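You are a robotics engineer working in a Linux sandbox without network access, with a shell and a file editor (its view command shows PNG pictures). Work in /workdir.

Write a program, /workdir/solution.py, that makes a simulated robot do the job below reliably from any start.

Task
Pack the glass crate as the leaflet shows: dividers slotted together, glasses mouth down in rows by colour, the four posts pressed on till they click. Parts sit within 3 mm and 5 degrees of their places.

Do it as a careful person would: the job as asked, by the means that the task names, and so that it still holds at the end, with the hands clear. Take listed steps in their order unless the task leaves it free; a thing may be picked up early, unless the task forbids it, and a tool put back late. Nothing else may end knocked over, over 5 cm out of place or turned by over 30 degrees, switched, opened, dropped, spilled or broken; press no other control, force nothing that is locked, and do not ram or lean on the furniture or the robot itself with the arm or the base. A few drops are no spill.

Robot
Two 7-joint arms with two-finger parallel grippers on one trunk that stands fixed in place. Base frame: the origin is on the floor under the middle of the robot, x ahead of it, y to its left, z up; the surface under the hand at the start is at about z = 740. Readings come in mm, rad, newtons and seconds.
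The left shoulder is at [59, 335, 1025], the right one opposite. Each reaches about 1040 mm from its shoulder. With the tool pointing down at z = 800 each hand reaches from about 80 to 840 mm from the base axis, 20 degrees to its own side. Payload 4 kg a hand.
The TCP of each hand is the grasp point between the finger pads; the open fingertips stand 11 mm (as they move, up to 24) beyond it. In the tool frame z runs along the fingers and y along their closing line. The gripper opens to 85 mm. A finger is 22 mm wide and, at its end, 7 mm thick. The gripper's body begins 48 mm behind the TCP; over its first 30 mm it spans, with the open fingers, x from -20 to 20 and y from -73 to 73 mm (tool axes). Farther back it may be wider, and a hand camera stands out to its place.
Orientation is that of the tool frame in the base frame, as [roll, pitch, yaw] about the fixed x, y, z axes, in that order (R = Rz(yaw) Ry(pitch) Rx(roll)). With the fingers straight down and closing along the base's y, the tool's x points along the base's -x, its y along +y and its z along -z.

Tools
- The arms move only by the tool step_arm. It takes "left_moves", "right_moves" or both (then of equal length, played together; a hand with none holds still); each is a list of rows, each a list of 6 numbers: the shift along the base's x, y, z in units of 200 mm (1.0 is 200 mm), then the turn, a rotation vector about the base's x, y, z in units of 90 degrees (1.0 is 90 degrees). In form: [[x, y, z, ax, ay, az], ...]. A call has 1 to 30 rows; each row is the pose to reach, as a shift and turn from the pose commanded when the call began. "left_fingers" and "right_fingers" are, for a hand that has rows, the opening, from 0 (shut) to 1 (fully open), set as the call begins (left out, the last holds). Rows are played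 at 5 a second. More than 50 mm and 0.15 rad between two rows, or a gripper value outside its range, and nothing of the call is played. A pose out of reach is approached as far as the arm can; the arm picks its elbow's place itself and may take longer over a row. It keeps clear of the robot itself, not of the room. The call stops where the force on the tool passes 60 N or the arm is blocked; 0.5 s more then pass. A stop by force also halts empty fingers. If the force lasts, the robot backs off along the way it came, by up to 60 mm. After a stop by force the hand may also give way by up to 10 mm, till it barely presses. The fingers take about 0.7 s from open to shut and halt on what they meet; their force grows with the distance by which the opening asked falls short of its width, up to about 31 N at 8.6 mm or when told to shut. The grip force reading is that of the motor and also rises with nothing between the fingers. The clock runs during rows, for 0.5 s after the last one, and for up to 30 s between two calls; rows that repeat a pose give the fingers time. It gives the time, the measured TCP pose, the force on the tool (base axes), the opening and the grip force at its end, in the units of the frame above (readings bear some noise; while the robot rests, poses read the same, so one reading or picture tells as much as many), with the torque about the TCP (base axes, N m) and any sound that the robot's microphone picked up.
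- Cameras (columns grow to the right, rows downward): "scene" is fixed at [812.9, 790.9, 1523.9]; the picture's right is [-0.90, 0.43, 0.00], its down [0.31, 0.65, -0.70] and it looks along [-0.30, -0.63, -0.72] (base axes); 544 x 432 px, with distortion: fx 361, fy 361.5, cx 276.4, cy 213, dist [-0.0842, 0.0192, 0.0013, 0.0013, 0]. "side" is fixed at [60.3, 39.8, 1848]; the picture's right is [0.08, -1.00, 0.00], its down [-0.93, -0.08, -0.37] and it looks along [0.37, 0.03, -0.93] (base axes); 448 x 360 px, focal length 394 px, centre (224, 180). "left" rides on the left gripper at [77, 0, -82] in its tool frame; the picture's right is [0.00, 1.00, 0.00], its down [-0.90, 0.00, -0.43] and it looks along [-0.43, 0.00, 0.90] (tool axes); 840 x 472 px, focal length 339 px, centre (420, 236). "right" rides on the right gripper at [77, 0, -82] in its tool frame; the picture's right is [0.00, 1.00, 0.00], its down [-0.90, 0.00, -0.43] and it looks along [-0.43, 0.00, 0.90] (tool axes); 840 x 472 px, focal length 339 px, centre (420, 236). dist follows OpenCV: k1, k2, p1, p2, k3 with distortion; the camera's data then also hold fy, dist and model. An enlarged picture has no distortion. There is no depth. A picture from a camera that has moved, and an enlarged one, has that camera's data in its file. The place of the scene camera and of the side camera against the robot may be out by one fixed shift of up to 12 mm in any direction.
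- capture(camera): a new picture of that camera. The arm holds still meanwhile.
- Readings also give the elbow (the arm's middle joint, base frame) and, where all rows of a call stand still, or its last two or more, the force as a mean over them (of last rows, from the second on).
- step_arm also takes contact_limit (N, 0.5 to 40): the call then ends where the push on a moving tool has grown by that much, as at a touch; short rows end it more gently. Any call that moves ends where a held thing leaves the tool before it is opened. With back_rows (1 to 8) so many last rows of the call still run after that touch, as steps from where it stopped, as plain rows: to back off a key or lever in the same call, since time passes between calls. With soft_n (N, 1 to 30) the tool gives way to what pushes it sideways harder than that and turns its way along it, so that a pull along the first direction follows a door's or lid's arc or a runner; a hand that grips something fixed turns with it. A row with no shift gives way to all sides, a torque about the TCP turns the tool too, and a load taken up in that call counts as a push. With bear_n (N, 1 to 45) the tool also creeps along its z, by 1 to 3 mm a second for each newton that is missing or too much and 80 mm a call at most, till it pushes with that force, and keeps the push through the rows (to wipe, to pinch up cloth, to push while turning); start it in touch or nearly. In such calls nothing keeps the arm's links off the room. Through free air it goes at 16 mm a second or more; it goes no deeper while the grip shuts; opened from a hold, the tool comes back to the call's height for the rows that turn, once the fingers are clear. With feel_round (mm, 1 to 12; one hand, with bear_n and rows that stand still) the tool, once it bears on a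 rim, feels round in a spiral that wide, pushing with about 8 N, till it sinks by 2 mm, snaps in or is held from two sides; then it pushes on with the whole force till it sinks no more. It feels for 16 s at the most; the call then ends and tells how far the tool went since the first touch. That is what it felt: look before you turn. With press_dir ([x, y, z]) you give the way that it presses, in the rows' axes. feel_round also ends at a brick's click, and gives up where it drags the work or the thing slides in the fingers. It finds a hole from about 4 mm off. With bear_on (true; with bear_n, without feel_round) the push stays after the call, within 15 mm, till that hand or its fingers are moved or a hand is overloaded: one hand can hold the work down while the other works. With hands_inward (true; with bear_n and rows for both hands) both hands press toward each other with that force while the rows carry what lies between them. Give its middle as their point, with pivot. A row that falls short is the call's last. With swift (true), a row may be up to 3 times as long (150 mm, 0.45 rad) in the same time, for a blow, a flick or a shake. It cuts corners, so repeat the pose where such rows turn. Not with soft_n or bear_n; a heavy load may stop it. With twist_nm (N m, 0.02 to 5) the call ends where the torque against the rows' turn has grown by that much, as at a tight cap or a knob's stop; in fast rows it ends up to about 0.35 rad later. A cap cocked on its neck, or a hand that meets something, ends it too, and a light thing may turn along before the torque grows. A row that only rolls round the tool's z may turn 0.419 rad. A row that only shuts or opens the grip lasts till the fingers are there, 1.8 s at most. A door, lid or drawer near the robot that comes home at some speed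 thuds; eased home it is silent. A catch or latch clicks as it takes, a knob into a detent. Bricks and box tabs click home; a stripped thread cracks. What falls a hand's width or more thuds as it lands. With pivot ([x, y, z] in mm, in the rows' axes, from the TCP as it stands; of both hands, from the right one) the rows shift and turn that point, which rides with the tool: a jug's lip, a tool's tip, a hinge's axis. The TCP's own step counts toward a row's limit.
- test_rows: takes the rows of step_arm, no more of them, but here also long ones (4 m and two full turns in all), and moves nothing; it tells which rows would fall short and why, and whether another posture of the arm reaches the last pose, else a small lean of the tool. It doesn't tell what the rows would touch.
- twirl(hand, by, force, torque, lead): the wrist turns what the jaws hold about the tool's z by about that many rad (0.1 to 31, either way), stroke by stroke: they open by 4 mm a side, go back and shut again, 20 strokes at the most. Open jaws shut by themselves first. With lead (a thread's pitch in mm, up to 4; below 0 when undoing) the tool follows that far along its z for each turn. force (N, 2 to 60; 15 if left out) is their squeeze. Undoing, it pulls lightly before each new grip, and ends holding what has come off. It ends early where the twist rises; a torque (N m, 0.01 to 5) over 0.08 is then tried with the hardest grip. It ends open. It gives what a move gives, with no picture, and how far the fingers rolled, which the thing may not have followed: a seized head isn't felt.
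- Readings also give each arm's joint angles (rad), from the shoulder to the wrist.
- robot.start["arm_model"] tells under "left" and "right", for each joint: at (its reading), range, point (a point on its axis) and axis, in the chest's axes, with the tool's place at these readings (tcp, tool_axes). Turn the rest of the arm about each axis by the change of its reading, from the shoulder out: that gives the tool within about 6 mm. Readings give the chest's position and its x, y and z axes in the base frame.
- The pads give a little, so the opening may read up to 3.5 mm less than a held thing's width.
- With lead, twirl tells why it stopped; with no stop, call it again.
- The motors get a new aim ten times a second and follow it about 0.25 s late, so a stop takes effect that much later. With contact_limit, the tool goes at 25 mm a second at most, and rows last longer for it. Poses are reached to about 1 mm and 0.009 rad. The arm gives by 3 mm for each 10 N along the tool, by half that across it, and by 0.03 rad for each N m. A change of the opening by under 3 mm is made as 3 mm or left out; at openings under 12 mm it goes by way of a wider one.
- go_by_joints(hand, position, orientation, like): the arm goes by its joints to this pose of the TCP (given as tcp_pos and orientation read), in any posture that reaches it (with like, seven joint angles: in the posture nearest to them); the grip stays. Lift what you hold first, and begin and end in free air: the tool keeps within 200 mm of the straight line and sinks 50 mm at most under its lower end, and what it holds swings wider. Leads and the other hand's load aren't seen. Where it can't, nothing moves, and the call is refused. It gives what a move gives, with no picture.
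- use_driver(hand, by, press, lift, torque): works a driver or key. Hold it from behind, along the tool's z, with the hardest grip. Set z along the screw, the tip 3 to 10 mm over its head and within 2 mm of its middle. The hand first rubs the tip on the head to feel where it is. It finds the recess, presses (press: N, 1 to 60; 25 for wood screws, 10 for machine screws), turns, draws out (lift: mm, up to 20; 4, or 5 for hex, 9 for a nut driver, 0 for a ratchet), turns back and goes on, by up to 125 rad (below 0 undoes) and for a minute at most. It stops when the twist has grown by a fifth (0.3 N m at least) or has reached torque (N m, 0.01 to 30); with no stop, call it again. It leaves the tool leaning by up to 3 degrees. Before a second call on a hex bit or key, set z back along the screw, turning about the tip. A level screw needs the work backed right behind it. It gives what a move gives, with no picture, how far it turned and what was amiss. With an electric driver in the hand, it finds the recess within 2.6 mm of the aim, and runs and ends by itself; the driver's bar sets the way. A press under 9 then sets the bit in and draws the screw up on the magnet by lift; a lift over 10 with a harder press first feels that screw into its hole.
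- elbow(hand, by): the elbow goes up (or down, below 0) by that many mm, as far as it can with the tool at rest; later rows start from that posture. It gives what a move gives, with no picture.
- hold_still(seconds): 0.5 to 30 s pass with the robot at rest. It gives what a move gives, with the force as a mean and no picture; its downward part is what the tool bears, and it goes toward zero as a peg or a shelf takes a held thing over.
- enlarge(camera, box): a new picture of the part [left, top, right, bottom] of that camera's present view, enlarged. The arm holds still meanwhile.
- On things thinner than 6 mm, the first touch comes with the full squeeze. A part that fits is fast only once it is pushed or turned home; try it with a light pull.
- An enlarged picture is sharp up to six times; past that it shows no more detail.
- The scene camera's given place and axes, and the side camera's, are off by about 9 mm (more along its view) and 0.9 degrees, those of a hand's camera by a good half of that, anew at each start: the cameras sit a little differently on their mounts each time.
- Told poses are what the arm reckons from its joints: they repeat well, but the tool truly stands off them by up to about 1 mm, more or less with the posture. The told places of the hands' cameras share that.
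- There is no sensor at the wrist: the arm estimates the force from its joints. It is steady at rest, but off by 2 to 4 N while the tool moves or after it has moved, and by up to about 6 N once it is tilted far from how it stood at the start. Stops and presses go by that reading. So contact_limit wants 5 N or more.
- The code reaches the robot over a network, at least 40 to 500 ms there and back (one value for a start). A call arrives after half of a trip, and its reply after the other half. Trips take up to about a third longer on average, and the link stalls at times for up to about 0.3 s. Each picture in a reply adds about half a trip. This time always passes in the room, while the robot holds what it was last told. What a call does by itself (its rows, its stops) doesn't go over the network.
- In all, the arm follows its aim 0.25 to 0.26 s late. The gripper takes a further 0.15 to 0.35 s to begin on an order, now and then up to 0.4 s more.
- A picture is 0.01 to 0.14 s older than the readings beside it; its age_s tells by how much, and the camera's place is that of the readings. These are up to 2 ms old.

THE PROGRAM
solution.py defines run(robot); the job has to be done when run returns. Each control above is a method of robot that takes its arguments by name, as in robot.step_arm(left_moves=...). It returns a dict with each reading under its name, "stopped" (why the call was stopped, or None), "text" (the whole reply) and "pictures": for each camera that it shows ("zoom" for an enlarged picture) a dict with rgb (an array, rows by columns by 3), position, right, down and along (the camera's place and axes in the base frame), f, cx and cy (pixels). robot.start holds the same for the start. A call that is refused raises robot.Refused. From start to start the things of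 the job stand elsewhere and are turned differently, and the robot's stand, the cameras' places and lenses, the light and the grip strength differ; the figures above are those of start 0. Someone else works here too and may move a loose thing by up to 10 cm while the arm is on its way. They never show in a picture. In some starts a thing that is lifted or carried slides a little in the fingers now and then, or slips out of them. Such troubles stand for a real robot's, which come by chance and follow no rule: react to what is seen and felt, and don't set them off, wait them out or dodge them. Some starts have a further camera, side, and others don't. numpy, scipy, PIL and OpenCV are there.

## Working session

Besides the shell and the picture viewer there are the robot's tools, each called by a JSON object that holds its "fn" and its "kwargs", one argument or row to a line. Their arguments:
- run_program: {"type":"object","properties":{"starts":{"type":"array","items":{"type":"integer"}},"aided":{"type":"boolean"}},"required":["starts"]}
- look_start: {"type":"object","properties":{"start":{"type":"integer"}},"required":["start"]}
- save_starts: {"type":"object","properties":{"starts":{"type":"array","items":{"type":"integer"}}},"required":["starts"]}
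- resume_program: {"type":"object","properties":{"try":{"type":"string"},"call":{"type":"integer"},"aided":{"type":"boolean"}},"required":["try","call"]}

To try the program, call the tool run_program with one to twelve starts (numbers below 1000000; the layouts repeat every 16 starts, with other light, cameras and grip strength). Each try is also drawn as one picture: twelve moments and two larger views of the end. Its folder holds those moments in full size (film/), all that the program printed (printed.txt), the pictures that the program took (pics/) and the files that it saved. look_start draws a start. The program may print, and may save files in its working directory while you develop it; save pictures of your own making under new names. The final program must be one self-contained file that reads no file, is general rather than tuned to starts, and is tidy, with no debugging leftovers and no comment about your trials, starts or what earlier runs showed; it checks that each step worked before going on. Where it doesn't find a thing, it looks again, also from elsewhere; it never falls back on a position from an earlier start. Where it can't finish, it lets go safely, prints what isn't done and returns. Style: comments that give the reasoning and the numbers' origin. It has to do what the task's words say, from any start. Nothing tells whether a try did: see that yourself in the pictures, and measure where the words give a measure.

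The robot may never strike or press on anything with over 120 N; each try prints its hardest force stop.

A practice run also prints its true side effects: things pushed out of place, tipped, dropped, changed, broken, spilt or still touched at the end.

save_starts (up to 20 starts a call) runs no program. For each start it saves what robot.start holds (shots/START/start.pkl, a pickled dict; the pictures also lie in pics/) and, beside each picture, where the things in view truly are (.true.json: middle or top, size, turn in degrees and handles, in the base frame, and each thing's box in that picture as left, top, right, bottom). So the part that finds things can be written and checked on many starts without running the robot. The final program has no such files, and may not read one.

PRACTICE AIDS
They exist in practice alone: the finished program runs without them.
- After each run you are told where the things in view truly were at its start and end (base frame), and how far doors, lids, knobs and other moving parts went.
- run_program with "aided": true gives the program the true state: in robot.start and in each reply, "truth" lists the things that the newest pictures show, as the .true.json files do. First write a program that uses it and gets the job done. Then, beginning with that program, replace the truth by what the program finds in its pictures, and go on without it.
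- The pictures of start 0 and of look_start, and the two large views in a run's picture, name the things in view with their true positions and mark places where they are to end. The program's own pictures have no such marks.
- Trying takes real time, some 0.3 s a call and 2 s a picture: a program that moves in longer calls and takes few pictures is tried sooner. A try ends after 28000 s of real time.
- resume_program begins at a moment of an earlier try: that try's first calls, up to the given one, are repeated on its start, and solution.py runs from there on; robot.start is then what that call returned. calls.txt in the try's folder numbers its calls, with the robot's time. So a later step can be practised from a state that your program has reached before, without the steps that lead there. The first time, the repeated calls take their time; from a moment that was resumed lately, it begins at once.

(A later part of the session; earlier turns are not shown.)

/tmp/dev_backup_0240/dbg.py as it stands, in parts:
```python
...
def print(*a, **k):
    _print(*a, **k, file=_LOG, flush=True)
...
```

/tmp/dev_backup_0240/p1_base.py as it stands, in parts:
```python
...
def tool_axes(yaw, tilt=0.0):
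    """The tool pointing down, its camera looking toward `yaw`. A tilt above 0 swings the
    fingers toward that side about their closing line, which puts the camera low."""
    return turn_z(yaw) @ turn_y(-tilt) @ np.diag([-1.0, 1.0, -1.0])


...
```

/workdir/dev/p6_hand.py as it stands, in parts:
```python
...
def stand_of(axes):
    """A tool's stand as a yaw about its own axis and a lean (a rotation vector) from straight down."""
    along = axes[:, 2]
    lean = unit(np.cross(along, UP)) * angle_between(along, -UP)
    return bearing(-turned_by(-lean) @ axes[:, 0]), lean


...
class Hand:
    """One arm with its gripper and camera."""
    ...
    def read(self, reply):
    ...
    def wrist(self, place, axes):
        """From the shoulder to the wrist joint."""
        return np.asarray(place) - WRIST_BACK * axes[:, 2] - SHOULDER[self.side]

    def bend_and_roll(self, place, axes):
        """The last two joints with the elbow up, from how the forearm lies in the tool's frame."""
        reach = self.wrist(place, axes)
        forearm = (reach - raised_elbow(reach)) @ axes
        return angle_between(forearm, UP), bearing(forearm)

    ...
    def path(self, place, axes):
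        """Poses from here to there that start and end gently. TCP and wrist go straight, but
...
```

View /workdir/runs/021_start62/film.png

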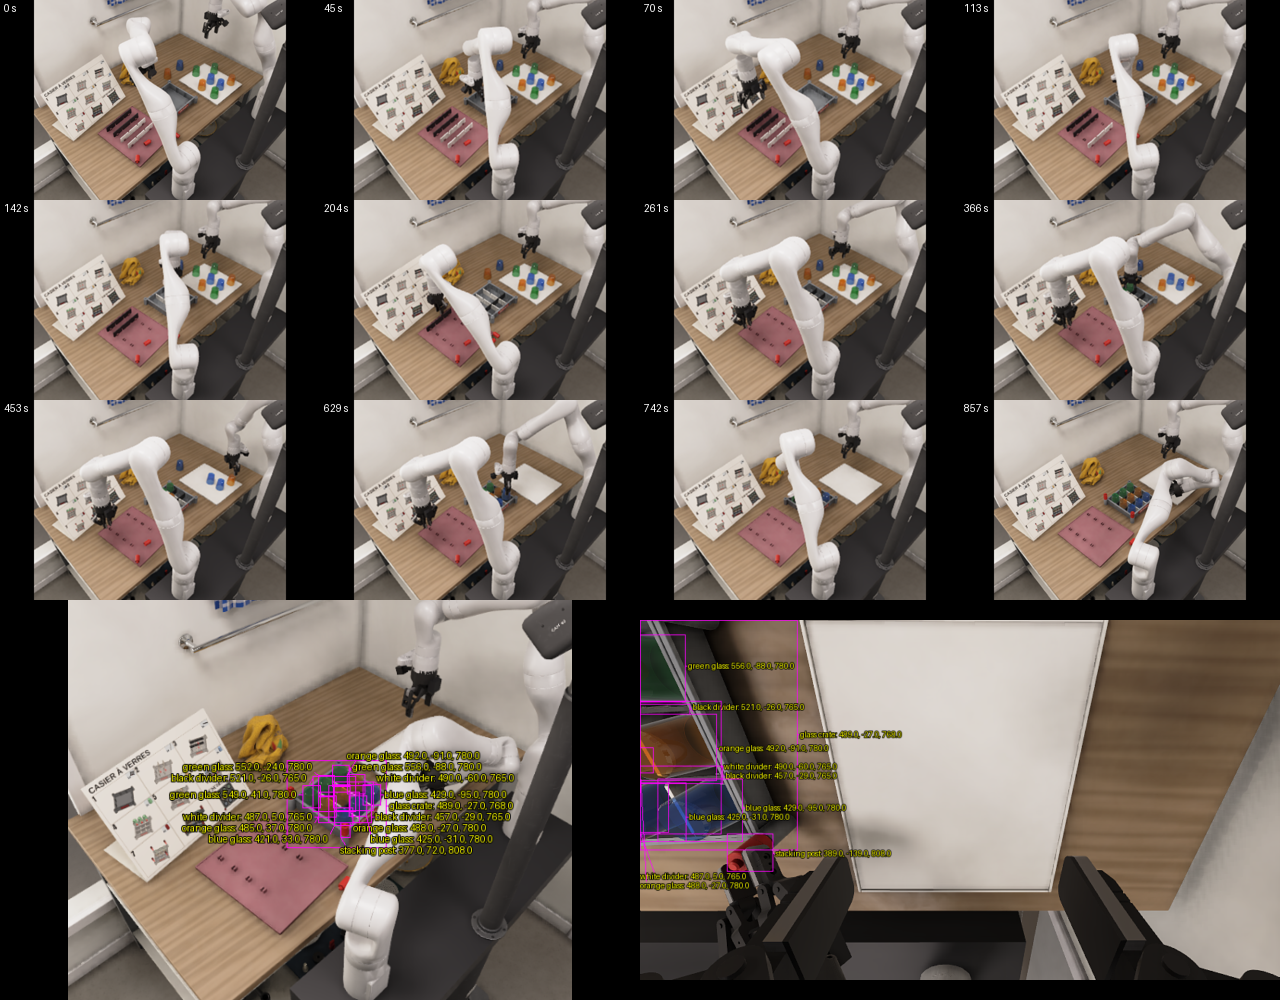

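```bash
cd /workdir; cat > dev/t_oor.py <<'E'
import sys,re,glob
for r in sys.argv[1:]:
    J=[l for l in open(r+'/joints.txt')]
    L=open(r+'/log.txt').read().split('\n')
    last=None
    for i,l in enumerate(L):
        m=re.match(r'\s*\[(left|right) (\d+)\].*out of reach.*?: row (\d+)(.*)',l)
        if not m: continue
        side,t=m[1],float(m[2])
        js=[j for j in J if j.split()[1]==side]
        k=min(range(len(js)),key=lambda k:abs(float(js[k].split()[0])-t))
        if last and t-last<12: last=t; continue
        last=t
        why=re.sub(r'\(1 is.*?\)|\(row \d+: ','',m[4])[:60]
        def short(j):
            m=re.match(r'(\S+) \w+ \[(.*?)\] yaw (\S+) \[(.*?)\]',j)
            return '%s y%s q(%s)'%(','.join('%.0f'%float(x) for x in m[2].split()),m[3],' '.join('%.1f'%float(x) for x in m[4].split()))
        prev=[x.strip() for x in L[:i] if not x.strip().startswith('[')][-1][:28]
        print(r[5:],side[0],int(t),'r'+m[3],why.strip(),'|',prev,'\n     ',short(js[k-1]),'->',short(js[k]))
E
python3 dev/t_oor.py runs/016_* runs/017_* runs/021_*
```

```text
016_start10 r 192 r1  | elbow [ 229. -416. 1400.] [  
      447,-84,982 y269 q(-0.4 0.5 -0.7 1.9 -0.6 0.8 1.7) -> 447,-84,982 y269 q(-0.2 0.4 -0.4 1.9 -0.8 0.9 1.9)
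016_start10 r 242 r8 joint 7 at its end ; short by 5.0 mm and 0.0 rad) | place yaw 186 cost 0.14 
      474,-91,956 y183 q(1.2 0.8 1.3 1.6 2.4 -1.4 -2.9) -> 470,77,868 y186 q(1.3 1.5 1.9 1.3 1.6 -1.9 -3.1)
016_start10 r 591 r1  | elbow [ 216. -389. 1411.] [  
      446,-62,1003 y278 q(-0.3 0.4 -0.7 1.8 -0.6 0.8 1.8) -> 446,-62,1003 y278 q(-0.2 0.4 -0.5 1.9 -0.7 0.9 1.9)
016_start10 r 934 r1  | elbow [ 339. -438. 1321.] [  
      446,34,948 y239 q(-0.3 0.8 -0.9 2.0 -0.9 0.4 1.6) -> 446,35,946 y239 q(0.1 0.6 -0.2 2.0 -1.4 0.8 1.9)
016_start11 r 814 r1  | elbow [ 213. -379. 1414.] [  
      464,-195,949 y196 q(-0.3 0.4 -0.5 1.8 -0.2 0.9 0.2) -> 464,-196,949 y196 q(-0.2 0.4 -0.4 1.8 -0.2 0.9 0.3)
016_start12 r 402 r4 joint 4 at its end ; short by 4.0 mm and 0.0 rad) | gripped 46.0 [-0.76 -0.42 -0 
      446,-261,901 y186 q(0.3 0.2 0.1 2.5 -0.3 -0.2 0.2) -> 432,-274,900 y185 q(-0.6 0.3 -0.9 2.5 -1.0 -0.4 1.0)
016_start4 r 164 r7 the arm would meet the other arm; short by 42.0 mm and 0.12 | meeting 2.87 [433.56 260.79  
      371,10,996 y231 q(0.9 0.3 -0.4 2.0 1.1 1.0 -1.1) -> 300,242,995 y263 q(1.5 0.9 -0.3 1.3 1.4 1.6 -0.8)
016_start4 r 412 r1  | elbow [ 224. -418. 1402.] [  
      464,-242,1093 y304 q(-0.5 0.5 -0.6 1.3 -0.2 1.6 2.1) -> 464,-242,1093 y304 q(-0.3 0.4 -0.4 1.3 -0.3 1.6 2.1)
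016_start4 r 426 r1  | elbow [ 234. -415. 1398.] [  
      460,-218,1092 y333 q(-0.4 0.5 -0.5 1.3 -0.4 1.6 2.6) -> 460,-218,1093 y333 q(-0.3 0.5 -0.4 1.3 -0.4 1.7 2.7)
016_start4 r 1144 r4 joint 4 at its end ; short by 12.0 mm and 0.087 rad) | gripped 47.2 [ 0.32 -0.09 -0 
      759,-250,901 y180 q(0.1 0.9 -0.0 0.8 0.0 1.2 -0.1) -> 731,-215,900 y177 q(0.1 1.3 0.0 0.0 -0.1 1.9 -0.2)
016_start4 r 1169 r1  | elbow [ 346. -428. 1317.] [  
      614,-392,900 y300 q(-0.3 0.8 -0.3 1.2 0.1 1.3 2.2) -> 614,-392,900 y300 q(-0.3 0.8 -0.3 1.2 0.1 1.3 2.2)
016_start7 l 383 r2 joint 6 at its end ; short by 3.0 mm and 0.122 rad) | clearing black divider [502. 
      554,149,903 y237 q(0.3 1.1 0.1 0.6 -0.2 2.0 -1.3) -> 556,152,904 y244 q(0.2 1.2 -0.3 0.5 0.1 2.1 -1.5)
016_start7 l 429 r22 joint 6 at its end ; short by 13.0 mm and 0.105 rad) | clearing black divider [502. 
      476,495,993 y250 q(-0.5 0.3 -0.2 1.6 0.2 1.1 -1.0) -> 550,213,916 y111 q(0.1 1.1 -0.2 0.6 0.1 2.0 0.9)
016_start7 l 473 r22 joint 6 at its end ; short by 14.0 mm and 0.122 rad) | clearing black divider [502. 
      476,495,993 y250 q(0.0 0.3 0.5 1.6 -0.1 1.1 -0.7) -> 549,214,914 y112 q(0.2 1.1 -0.1 0.6 0.0 2.0 0.9)
016_start7 l 511 r8 joint 6 at its end ; short by 12.0 mm and 0.035 rad) | clearing black divider [502. 
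      476,494,992 y250 q(0.1 0.4 0.6 1.6 -0.2 1.1 -0.7) -> 549,211,914 y263 q(0.2 1.1 0.1 0.6 -0.1 2.0 -1.6)
016_start7 l 557 r21 joint 6 at its end ; short by 4.0 mm and 0.035 rad) | clearing black divider [502. 
      476,495,992 y250 q(-0.3 0.3 0.0 1.6 0.1 1.1 -0.9) -> 548,214,917 y114 q(0.1 1.1 -0.2 0.6 0.1 2.0 0.8)
016_start7 l 600 r9 joint 6 at its end ; short by 25.0 mm and 0.052 rad) | clearing black divider [501. 
      476,495,992 y250 q(-0.1 0.3 0.4 1.6 -0.1 1.1 -0.8) -> 548,214,917 y262 q(0.2 1.1 0.1 0.6 -0.1 2.0 -1.6)
016_start7 l 708 r11 joint 6 at its end ; short by 10.0 mm and 0.122 rad) | chose black divider [503.  9 
      605,5,920 y175 q(0.4 0.9 -0.3 0.9 0.3 1.4 -0.6) -> 576,106,906 y234 q(0.3 1.2 -0.2 0.4 0.0 2.0 -1.4)
016_start7 l 775 r16 joint 6 at its end ; short by 3.0 mm and 0.14 rad) | chose black divider [503.  9 
      636,108,928 y226 q(0.3 0.8 -0.2 0.9 0.1 1.4 -1.2) -> 584,147,909 y127 q(0.2 1.2 -0.4 0.4 0.2 2.0 0.5)
016_start7 l 819 r21 joint 6 at its end ; short by 18.0 mm and 0.122 rad) | chose black divider [502.  8 
      477,494,992 y250 q(-0.2 0.3 0.1 1.6 0.0 1.1 -0.9) -> 540,156,920 y119 q(0.3 1.1 -0.1 0.6 -0.1 2.0 0.7)
016_start7 l 863 r22 joint 6 at its end ; short by 15.0 mm and 0.122 rad) | chose black divider [502.  9 
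      476,494,992 y250 q(0.1 0.4 0.6 1.6 -0.2 1.1 -0.7) -> 548,215,915 y112 q(0.2 1.1 -0.1 0.6 0.0 2.0 0.9)
016_start7 l 906 r8 joint 6 at its end ; short by 19.0 mm and 0.052 rad) | chose black divider [502.  9 
      476,494,993 y250 q(0.1 0.4 0.6 1.6 -0.1 1.1 -0.7) -> 548,218,916 y263 q(0.2 1.1 0.1 0.6 -0.1 2.0 -1.6)
016_start7 l 953 r21 joint 6 at its end ; short by 10.0 mm and 0.07 rad) | chose black divider [503.  9 
      476,495,993 y250 q(-0.3 0.3 0.1 1.6 0.0 1.1 -0.9) -> 540,153,916 y115 q(0.2 1.1 -0.3 0.6 0.1 2.0 0.7)
016_start7 r 1243 r1  | elbow [ 246. -419. 1392.] [  
      458,-107,950 y219 q(-0.4 0.5 -0.7 1.9 -0.5 0.8 0.8) -> 458,-107,950 y219 q(-0.2 0.5 -0.3 1.9 -0.7 0.8 1.0)
017_start44 r 591 r1  | elbow [ 126. -623. 1319.] [  
      276,-328,900 y-60 q(-1.3 0.8 -1.6 2.2 0.5 1.1 1.5) -> 275,-327,900 y-60 q(-0.8 0.2 -0.5 2.2 -0.2 0.9 2.5)
017_start44 l 803 r3 the arm would meet the other arm; short by 13.0 mm and 0.0 | place yaw 213 cost 0.48 
      293,-114,900 y-146 q(1.6 0.9 0.2 1.3 0.6 1.4 -2.3) -> 294,-114,873 y-147 q(1.3 1.0 -0.4 1.3 1.0 1.6 -2.6)
017_start45 l 889 r22 joint 5, 7 at its end ; short by 8.0 mm and 0.07 rad) | place yaw 210 cost 0.42 
      497,412,900 y-30 q(-0.4 0.4 0.1 2.2 -1.2 0.6 -1.0) -> 574,102,901 y130 q(1.4 0.8 1.0 1.9 -3.1 -0.2 -3.0)
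017_start46 l 552 r11 joint 4 at its end ; short by 11.0 mm and 0.0 rad) | Setback: the fingers met som 
      459,421,950 y-180 q(-0.2 0.3 0.1 1.8 -0.0 1.0 0.2) -> 724,99,935 y162 q(0.3 1.2 0.0 0.0 -0.0 1.9 -0.0)
017_start48 r 542 r1  | elbow [ 154. -447. 1418.] [  
      342,-317,900 y-60 q(-0.8 0.4 -0.9 2.1 0.2 0.9 1.9) -> 342,-316,900 y-60 q(-0.6 0.3 -0.6 2.1 -0.0 0.8 2.1)
017_start49 l 862 r19 the arm would meet the other arm; short by 14.0 mm and 0.03 | place yaw 194 cost 0.44 
      327,329,900 y159 q(-0.1 0.6 -0.3 1.8 0.2 1.4 -0.0) -> 310,-187,900 y-168 q(1.5 0.9 -0.0 1.3 0.9 1.3 -2.2)
017_start53 l 829 r22 the arm would meet the robot's body; short by 24.0 mm and 0 | place yaw 215 cost 1.40 
      371,430,900 y-59 q(-0.9 0.5 0.0 2.1 -0.8 1.1 -0.5) -> 333,76,900 y-130 q(2.0 0.6 1.1 2.2 0.2 0.6 -2.1)
021_start54 l 729 r17 the arm would meet the other arm; short by 9.0 mm and 0.035 | place yaw 207 cost 0.46 
      339,254,900 y133 q(0.5 0.6 0.1 1.8 0.2 1.4 0.3) -> 327,-142,900 y-157 q(1.2 1.0 -0.6 1.3 1.2 1.7 -2.4)
021_start55 l 820 r1 joint 5, 7 at its end ; short by 10.0 mm and 0.087 rad) | place yaw 205 cost 0.76 
      651,102,900 y130 q(1.2 0.8 0.8 1.8 -3.1 -0.2 -3.0) -> 654,97,900 y133 q(1.1 0.8 0.8 1.8 -3.1 -0.2 -3.0)
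021_start55 l 874 r11 joint 4 at its end ; short by 2.0 mm and 0.105 rad) | EXP left [([613.0, 84.0, 768 
      694,-37,900 y-155 q(1.0 1.0 0.3 1.1 0.8 0.9 -1.8) -> 706,-32,900 y160 q(0.6 1.3 -0.2 0.0 0.4 1.7 -0.2)
021_start55 l 916 r15 joint 4 at its end ; short by 29.0 mm and 0.087 rad) | outlook post [450. 350.] 2 m 
      476,494,993 y-110 q(-0.2 0.3 0.2 1.6 -0.0 1.1 -0.8) -> 693,6,906 y158 q(0.5 1.3 -0.1 0.0 0.1 1.8 -0.1)
021_start55 l 952 r9 joint 4 at its end ; short by 9.0 mm and 0.07 rad) | found red post [709. -30. 80 
      637,108,929 y-135 q(0.4 0.8 0.0 0.9 -0.0 1.4 -1.1) -> 692,2,907 y169 q(0.5 1.3 -0.1 0.0 0.1 1.8 -0.3)
021_start55 l 989 r10 joint 4 at its end ; short by 12.0 mm and 0.087 rad) | found red post [709. -30. 80 
      636,107,929 y-134 q(0.4 0.8 0.1 1.0 -0.0 1.3 -1.1) -> 691,3,906 y168 q(0.5 1.3 -0.1 0.0 0.1 1.8 -0.3)
021_start55 l 1025 r9 joint 4 at its end ; short by 9.0 mm and 0.07 rad) | found red post [710. -30. 80 
      637,107,929 y-134 q(0.4 0.8 0.1 1.0 -0.1 1.4 -1.1) -> 690,3,906 y169 q(0.5 1.3 -0.0 0.0 0.0 1.8 -0.3)
021_start55 l 1061 r9 joint 4 at its end ; short by 9.0 mm and 0.07 rad) | found red post [710. -31. 80 
      636,107,929 y-135 q(0.4 0.8 0.1 1.0 -0.1 1.4 -1.1) -> 691,3,907 y169 q(0.5 1.3 0.0 0.0 -0.0 1.8 -0.3)
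021_start58 r 558 r1  | elbow [ 166. -432. 1419.] [  
      353,-297,900 y-60 q(-0.7 0.4 -0.8 2.1 0.1 0.8 1.9) -> 353,-297,900 y-60 q(-0.5 0.3 -0.5 2.1 -0.0 0.8 2.1)
021_start59 r 340 r1  | elbow [ 211. -397. 1412.] [  
      473,-317,900 y-120 q(-0.4 0.4 -0.4 1.9 0.0 0.8 1.1) -> 473,-316,900 y-120 q(-0.4 0.4 -0.4 1.9 0.0 0.8 1.1)
021_start59 l 980 r1 joint 5, 7 at its end ; short by 6.0 mm and 0.052 rad) | place yaw 221 cost 0.43 
      560,155,900 y130 q(1.3 0.7 0.9 2.0 -3.0 -0.3 -3.0) -> 563,148,900 y135 q(1.3 0.7 1.0 1.9 -3.0 -0.3 -3.1)
021_start60 r 486 r4 joint 7 at its end ; short by 4.0 mm and 0.157 rad) | Setback: the fingers didn't  
      847,-69,900 y7 q(0.7 1.0 0.8 1.1 -0.8 0.5 -2.9) -> 853,-68,902 y-8 q(0.8 1.3 1.5 1.0 -1.5 1.0 -3.1)
021_start60 r 696 r1  | elbow [ 126. -626. 1317.] [  
      274,-326,900 y-60 q(-1.3 0.8 -1.6 2.2 0.6 1.1 1.5) -> 274,-326,900 y-60 q(-0.8 0.2 -0.5 2.2 -0.1 0.9 2.4)
021_start60 l 952 r2 the arm would meet the other arm; short by 17.0 mm and 0.0 | place yaw 213 cost 0.50 
      292,-114,901 y-147 q(1.6 0.9 0.2 1.3 0.6 1.4 -2.3) -> 292,-114,890 y-147 q(1.6 0.9 0.2 1.4 0.6 1.4 -2.3)
021_start61 l 807 r22 joint 5, 7 at its end ; short by 7.0 mm and 0.052 rad) | place yaw 210 cost 0.42 
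      502,424,900 y-30 q(-0.4 0.4 0.2 2.1 -1.2 0.7 -1.1) -> 574,104,900 y130 q(1.4 0.8 1.0 1.9 -3.1 -0.2 -3.0)
021_start62 l 848 r2 the arm would meet the robot's body; short by 0.0 mm and 0. | touched 5.141546520981478 [2 
      375,-151,827 y-146 q(1.2 1.2 -0.6 1.1 1.3 1.8 -2.5) -> 374,-150,818 y-145 q(1.1 1.3 -0.7 1.0 1.4 1.9 -2.5)
021_start63 l 940 r3 the arm would meet the other arm; short by 13.0 mm and 0.0 | unwinding left [1.562, 1.126 
      353,-104,866 y-133 q(1.6 1.1 0.4 1.1 0.5 1.6 -2.2) -> 353,-104,952 y-133 q(1.6 1.0 0.4 1.1 0.5 1.7 -2.1)
```

```bash
cd /workdir; cat dev/t_plan.py | head -50; cat > tmp/b.py <<'E'
exec(open('/workdir/dev/lib.py').read())
h=Hand.__new__(Hand); h.side='left'; h.held=1; h.wall=-1e4
for a,ya,ta,b,yb,tb in [((497,412,900),-30,-44,(620,-10,900),210,-46),((497,412,900),-30,44,(620,-10,900),210,-46)]:
    h.tcp=np.array(a,float); h.axes=tool_axes(ya,ta); h.yaw,h.lean=stand_of(h.axes)
    print('start',h.bend_and_roll(h.tcp,h.axes))
    P=h.path(np.array(b,float),tool_axes(yb,tb))
    for p,ax in P[::3]: print(p.round(),'yaw %.0f lean %.0f'%(stand_of(ax)[0],np.linalg.norm(stand_of(ax)[1])),np.round(h.bend_and_roll(p,ax)),round(np.linalg.norm(h.wrist(p,ax))))
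E
python3 tmp/b.py
```

```text
# offline test of planning the posts: t_plan.py [dir with p*.py]
import sys,pickle,glob,time,io,contextlib,re
D=sys.argv[1] if sys.argv[1:] else '/workdir/dev'
src=''.join(open(f).read() for f in sorted(glob.glob(D+'/p[1-9]_*.py')))
exec(open('/workdir/dev/lib.py').read()); exec(src)
M,C=pickle.load(open('/workdir/tmp/mounts.pkl','rb'))
class R:
    class Refused(Exception): pass
try: K=pickle.load(open('tmp/plan_in.pkl','rb'))
except Exception: K={}
def exact(h,tcp,axes):
    r=h.wrist(tcp,axes); d=np.linalg.norm(r); o=r/d; f=(d*d+421**2-314**2)/2/d; e=f*o+np.sqrt(max(0,421**2-f*f))*unit(UP-o[2]*o); v=(r-e)@axes
    return angle_between(v,UP),abs(bearing(v))
tot=[]
for s in sorted(RUNS):
    r=R(); r.start=pickle.load(open(f'/workdir/shots/{s}/start.pkl','rb'))
    j=Job(r); T=truth(s); c=[t for t in T if 'crate' in t['name']][0]
    j.crate=np.array([*c['centre'][:2],c['yaw'],740.]); j.right.wall=j.crate[1]-660
    if s not in K:
        V=views(s,'left',('survey',),M); t=Tray(V,*AREA['left']); K[s]=(vars(t),[vars(p) for p in find_posts(V,*AREA['left'],t.floor_at)])
    j.tray=Tray.__new__(Tray); vars(j.tray).update(K[s][0]); j.loose=[]
    for d in K[s][1]: p=Part.__new__(Part); vars(p).update(d); j.loose.append(p)
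    j.packed=j.places[:13]; o=[]
    for pl in j.places[13:]:
        b=io.StringIO()
        with contextlib.redirect_stdout(b): h,g=j.choose(pl)
        cost=float(re.search(r'cost (\S+)',b.getvalue())[1]); tot.append(cost); part=g.part
        x='%s%s %.1f'%(h.side[0],g.use[0],cost)
        if g.use==SHIFT:
            rs=[(j.grasp_cost(h,g2,np.zeros((0,3))),g2) for rest in j.rests_for(g if hasattr(j,"stands") else g.part) for g2 in grasps_of(rest,PACK)[:3]] if part.lean>30 else []
            if rs: g=cheapest(rs)
        if g.use==PACK:
            c2,yaw=min(j.packing_options(h,g,g.held,pl)); e1=exact(h,g.tcp,g.axes); e2=exact(h,*pose_for(g.held,j.in_place(pl).origin,yaw))
            x+=' b%.0f r%.0f>%.1f b%.0f r%.0f'%(*e1,c2,*e2)
        o.append(x); j.loose.remove(part); j.packed.append(pl)
    print(s,*o,sep=' | ')
print(np.mean(tot)); pickle.dump(K,open('tmp/plan_in.pkl','wb'))Traceback (most recent call last):
  File "/workdir/tmp/b.py", line 2, in <module>
    h=Hand.__new__(Hand); h.side='left'; h.held=1; h.wall=-1e4
      ^^^^
NameError: name 'Hand' is not defined
```

```bash
cd /workdir; sed -i '1a import glob; exec("".join(open(f).read() for f in sorted(glob.glob("/workdir/dev/p[1-9]_*.py"))))' tmp/b.py; python3 tmp/b.py; cat dev/p7_grasps.py
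```

```text
start (102.93672389959028, np.float64(155.31112082501986))
[500. 403. 900.] yaw -33 lean 43 [102. 154.] 630
[520. 334. 900.] yaw -52 lean 32 [ 91. 143.] 609
[540. 265. 900.] yaw -72 lean 25 [ 81. 133.] 591
[560. 196. 900.] yaw -91 lean 23 [ 72. 125.] 578
[580. 127. 900.] yaw -111 lean 27 [ 64. 120.] 572
[600.  59. 900.] yaw -130 lean 35 [ 61. 116.] 577
[618.  -3. 900.] yaw -148 lean 45 [ 61. 112.] 591
start (39.676242355137035, np.float64(37.895778401902))
[499. 407. 900.] yaw -27 lean 44 [39. 40.] 324
[523. 372. 900.] yaw -4 lean 42 [30. 60.] 318
[544. 330. 900.] yaw 19 lean 41 [21. 76.] 320
[552. 285. 900.] yaw 42 lean 40 [13. 77.] 321
[546. 245. 900.] yaw 65 lean 39 [11. 54.] 322
[557. 205. 900.] yaw 88 lean 39 [15. 38.] 350
[569. 165. 900.] yaw 111 lean 39 [23. 42.] 386
[581. 124. 900.] yaw 134 lean 40 [31. 55.] 428
[593.  84. 900.] yaw 157 lean 42 [40. 71.] 475
[604.  44. 900.] yaw 179 lean 43 [49. 88.] 524
[616.   3. 900.] yaw -158 lean 45 [ 58. 105.] 576
# ---------------------------------------------------------------------------
# Grasps, and seeing parts from close by
# ---------------------------------------------------------------------------
PACK, PASS, SHIFT = "pack it", "pass it to the other hand", "lay it elsewhere"
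GLASS_WIDTH = 46.5          # where the fingertips meet it, 42 mm from its mouth
ON_ITS_SIDE = turn_y(-90.0)         # from the base's axes to those of a part that lies along x
OVERTURNED = np.diag([1.0, -1.0, -1.0])


class Grasp:
    """Where on a part the middle of the fingertips goes and how the tool stands (both in the
    part's frame), how wide the part is there, how much wider the fingers come in, and what the
    grasp is good for. With `to_floor` the fingertips may meet what the part lies on."""

    def __init__(self, part, point, stand, width, play, use=PACK, to_floor=False):
        self.part, self.point, self.stand = part, point, stand
        self.width, self.play, self.use, self.to_floor = width, play, use, to_floor
        self.axes = part.axes @ stand
        self.tcp = part.at(point) - fingertip(width) * self.axes[:, 2]
        self.held = part.within(self.tcp, self.axes)
        self.lean = angle_between(self.axes[:, 2], -UP)

    def on(self, part):
        """The same grasp on the part in another place."""
        return Grasp(part, self.point, self.stand, self.width, self.play, self.use, self.to_floor)


def divider_grasps(part):
    # By its faces, 14 mm off its middle, so that the camera is right over one end.
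    grasps = [Grasp(part, (x, 0, DIVIDER_HEIGHT - 15), tool_axes(yaw), DIVIDER_THICKNESS, 20)
              for x, yaw in ((-14, 0), (14, 180))]
    # Held well to one end it can be got out of a tight spot, and the middle is left to the other hand.
    for x, yaw in itertools.product((-72, -58, -44, 44, 58, 72), (0, 180)):
        grasps += [Grasp(part, (x, 0, 15), OVERTURNED @ tool_axes(yaw), DIVIDER_THICKNESS, 20, PASS),
                   Grasp(part, (x, 0, DIVIDER_HEIGHT - 15), tool_axes(yaw), DIVIDER_THICKNESS, 20, SHIFT)]
        # One that lies flat is pinched by its long edges, with the fingertips level.
        along = part.axes[:, 0] * np.cos(np.radians(yaw))
        stand = part.axes.T @ tool_axes(bearing(along), 90 - angle_between(along, UP))
        across, through = np.abs(stand[2, 1]), np.abs(stand[1, 1])
        if across > 0.75:
            point = np.array([x, 0, DIVIDER_HEIGHT / 2]) + (5 + through * DIVIDER_HEIGHT / 2) * stand[:, 2]
            grasps += [Grasp(part, point, stand, DIVIDER_HEIGHT * across + DIVIDER_THICKNESS * through, play, PASS, True)
                       for play in (12, 7)]
    return grasps


def glass_grasps(part):
    yaws = range(0, 360, 15)
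    # The fingertips stay 6 mm over the dividers.
    grasps = [Grasp(part, 42 * UP, tool_axes(yaw, tilt), GLASS_WIDTH, play)
              for yaw in yaws for tilt in (0, -10, -20, -30) for play in (18, 10)]
    # One that stands on its base or lies is held near its mouth, which leaves the base free.
    grasps += [Grasp(part, 24 * UP, OVERTURNED @ tool_axes(yaw, tilt), 2 * GLASS_MOUTH - 1, 14, PASS)
               for yaw in yaws for tilt in (0, -20, -35)]
    return grasps + [Grasp(part, (10, 0, along), ON_ITS_SIDE @ tool_axes(yaw, tilt), 2 * GLASS_MOUTH - 2, play, PASS)
                     for yaw in (0, 180) for tilt in (0, -20, 20, -40, 35) for along in (14, 22) for play in (16, 9)]


def post_grasps(part):
    width = 2 * POST_RADIUS
    if part.lean < 30:
        return [Grasp(part, 14 * UP, tool_axes(yaw, tilt), width, 10) for yaw in range(0, 360, 15) for tilt in (0, -15, -30, -45)]
    # A lying post, whose x points down, stands up when the tool swings by 90 degrees. At a tilt
    # over 44 the camera would meet the table.
    grasps = [Grasp(part, (1, 0, along), ON_ITS_SIDE @ tool_axes(180, tilt), width, 10)
              for along in (13, 17, 20) for tilt in (44, 40, 35)]
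    # Where there is no room for that it is first laid elsewhere: by its sides, or by its ends
    # where something lies close beside it.
    grasps += [Grasp(part, (depth, 0, along), ON_ITS_SIDE @ tool_axes(yaw, tilt), width, 10, SHIFT)
               for yaw in (0, 180) for along in (8, 16, 24)
               for tilt, depth in ((0, 4), (0, 2.5), (-20, 2), (-40, 1), (-55, 0), (20, 2), (35, 1))]
    return grasps + [Grasp(part, (depth, aside, POST_HEIGHT / 2), ON_ITS_SIDE @ tool_axes(yaw, tilt), POST_HEIGHT, 10, SHIFT)
                     for yaw in (90, 270) for aside in (0, -6, 6)
                     for tilt, depth in ((0, 6), (0, 3.5), (-20, 4), (-35, 2), (20, 4), (30, 3))]


def grasps_of(part, use=None, steepest=58.0):
    """All grasps, or those of one use, whose tool leans by no more than `steepest`."""
    grasps = {"divider": divider_grasps, "glass": glass_grasps, "post": post_grasps}[part.kind](part)
    return [grasp for grasp in grasps if grasp.lean <= steepest and use in (None, grasp.use)]


def upright_tilt(held):
    """The tool's tilt at which a held part's z points up."""
    z = held.axes[:, 2]
    return float(np.degrees(np.arctan2(-z[0], -z[2])))


def pose_for(held, origin, yaw):
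    """The hand's (TCP, axes) that holds a part upright with its origin there."""
    axes = tool_axes(yaw, upright_tilt(held))
    return origin - axes @ held.origin, axes


def by_its_ends(view, divider, shifts):
    """The divider moved by the shift that suits its ends best; they are too few of its edges for
    a fit to mind them. At an end there is an edge across that doesn't run on, as one behind it
    would, and the long edges stop."""
    edges = divider_shape((view.eye - divider.origin) @ divider.axes)
    across = np.abs(edges[:, 1, 0]) < 0.5
    onward = edges[:, 1] * (0, DIVIDER_THICKNESS + 1, DIVIDER_HEIGHT)
    scores = -0.008 * np.linalg.norm(shifts, axis=1)
    for way in (-1, 1):
        last = way * edges[:, 0, 0] > DIVIDER_LENGTH / 2 - 20
        for chosen, moved, weight in ((across, 0, 1.5), (across, onward, -0.6), (across, -onward, -0.6),
                                      (~across, 0, 1.0), (~across, (22 * way, 0, 0), -1.0)):
            samples = placed(edges, np.eye(3), moved)[chosen & last]
            scores += weight * view.score_shifts(placed(samples, divider.axes, divider.origin), "lab", shifts)
    return divider.moved(divider.origin + shifts[scores.argmax()])


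def seen_closely(view, part):
    """A part that rests within some mm of where it is thought to be, as this picture shows it."""
    if part.kind == "divider":
        frame = turn_z(bearing(part.axes[:, 0]))
        part = part.sought(view, grid((0, 1), (10, 0.5), (0, 1)), grid((0, 1), (0, 1), (4, 0.4)), frame)
        part = part.fitted([view], (0.1, 1, 0.1, 0.01, 0.01, 1), frame, reaches=(3, 2))
        lower = part.origin - view.eye
        lower = frame[:, 1] * (lower @ frame[:, 1]) / -lower[2] - UP           # keeps the long edges where they show
        part = by_its_ends(view, part, grid((35, 0.5), (9, 1.5)) @ np.array([part.axes[:, 0], lower]))
        return part.fitted([view], (1, 1, 0.5, 0.01, 0.01, 1), frame, reaches=(3, 2, 2))
    lying = part.lean > 30 and part.lean < 150
    turns, turning = grid((0, 1), (0, 1), (16 * lying, 4)), 4 if lying else 0.01
    if part.kind == "post":
        part = part.sought(view, grid((7, 1.0), (7, 1.0), (0, 1)), turns, channel="hue")
        return part.fitted([view], (2, 2, 0.5, 0.01, 0.01, turning))
    # From afar, a glass on a tray may have been taken for one on the table, or the other way round.
    standing = part.lean < 1 and part.origin[2] < TRAY + 4
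    starts = [part] + [part.moved(np.r_[part.origin[:2], foot]) for foot in (TABLE, TRAY) if standing]
    return max((start.sought(view, grid((9, 1.0), (9, 1.0), (0, 1)), turns)
                .fitted([view], (2, 2, 0.3, 0.01, 0.01, turning), reaches=(3, 2, 2)) for start in starts),
               key=lambda fit: fit.share)


def seen_in_hand(view, held, slides):
    """The held part as the picture shows it. The pads fix its y, and its turn about x and z.
    It may have slid along any of these directions (tool frame), so each is tried in steps;
    nothing but a clearly better fit is taken for a slide."""
    shape = post_top_shape if held.kind == "post" else None
    if held.kind == "divider":
        divider = held.out_of(view.tcp, view.axes)
        held = by_its_ends(view, divider, grid((30, 0.5)) * divider.axes[:, 0]).within(view.tcp, view.axes)

    def fit(shift, turn=0.0):
        start = held.nudged(np.r_[shift, 0, turn, 0], np.eye(3)).out_of(view.tcp, view.axes)
        seen = start.fitted([view], (1.5, 0.5, 1.5, 0.3, 1.5, 0.3), view.axes, shape, reaches=(5, 3, 2, 2))
        return seen.share - min(0.012 * np.linalg.norm(shift), 0.12) - 0.01 * abs(turn), seen

    fits = [fit(np.zeros(3))] + [fit(far * way * [1, 0, 1]) for way in slides for far in np.arange(2.5, 21, 2.5)]
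    if max(worth for worth, _ in fits) < 0.5:
        fits += [fit(shift, turn) for shift in grid((6, 3), (0, 1), (6, 3)) for turn in (-12, -6, 0, 6, 12)]
    seen = max(fits, key=lambda f: f[0])[1]
    held = seen.within(view.tcp, view.axes)
    held.share = seen.share
    return held


def seen_in_air(view, part, holder):
    """A part in the other hand, whose tool has the axes `holder`, as this picture shows it.
    Pinched by its edges, a divider may have rolled between the pads."""
    turns = grid((21, 7) if part.kind == "divider" else (0, 1), (6, 1.5), (0, 1))
    shifts = grid((9, 1.5), (9, 1.5), (6, 3)) @ (holder.T @ view.axes).T
    shifts = shifts[np.abs(shifts[:, 1]) < 4.6]             # the pads hold it in their middle
    return part.sought(view, shifts, turns, holder).fitted([view], (2, 2, 2, 4, 2, 1), holder, reaches=(3, 2, 2))


def seen_in_place(views, part):
    """A packed part, as these pictures show it."""
    if part.kind == "divider":          # the guides fix all but its height and pitch
        starts = [part.nudged(np.array([0, 0, up, 0, 0, 0.0]), part.axes) for up in (0, 4, 8)]
        spread = (1, 0.3, 3, 0.3, 2, 0.2)
    else:
        starts = [part.moved(part.origin + shift) for shift in grid((2.5, 2.5), (2.5, 2.5), (0, 1))]
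        spread = (2, 2, 0.5, 0.5, 0.5, 0.01)
    return max((start.fitted(views, spread, part.axes, reaches=(4, 3, 2)) for start in starts), key=lambda fit: fit.share)


def sits_in(part, place):
    """Whether a part is in this place. A glass has 5 mm of play toward the corners of its cell."""
    aligned = part.kind != "divider" or abs(part.axes[:, 0] @ place.axes[:, 0]) > 0.997
    return (part.name == place.name and aligned and apart(part.middle, place.middle) < 6
            and abs(part.middle[2] - place.middle[2]) < 3 and angle_between(part.axes[:, 2], place.axes[:, 2]) < 4)
```

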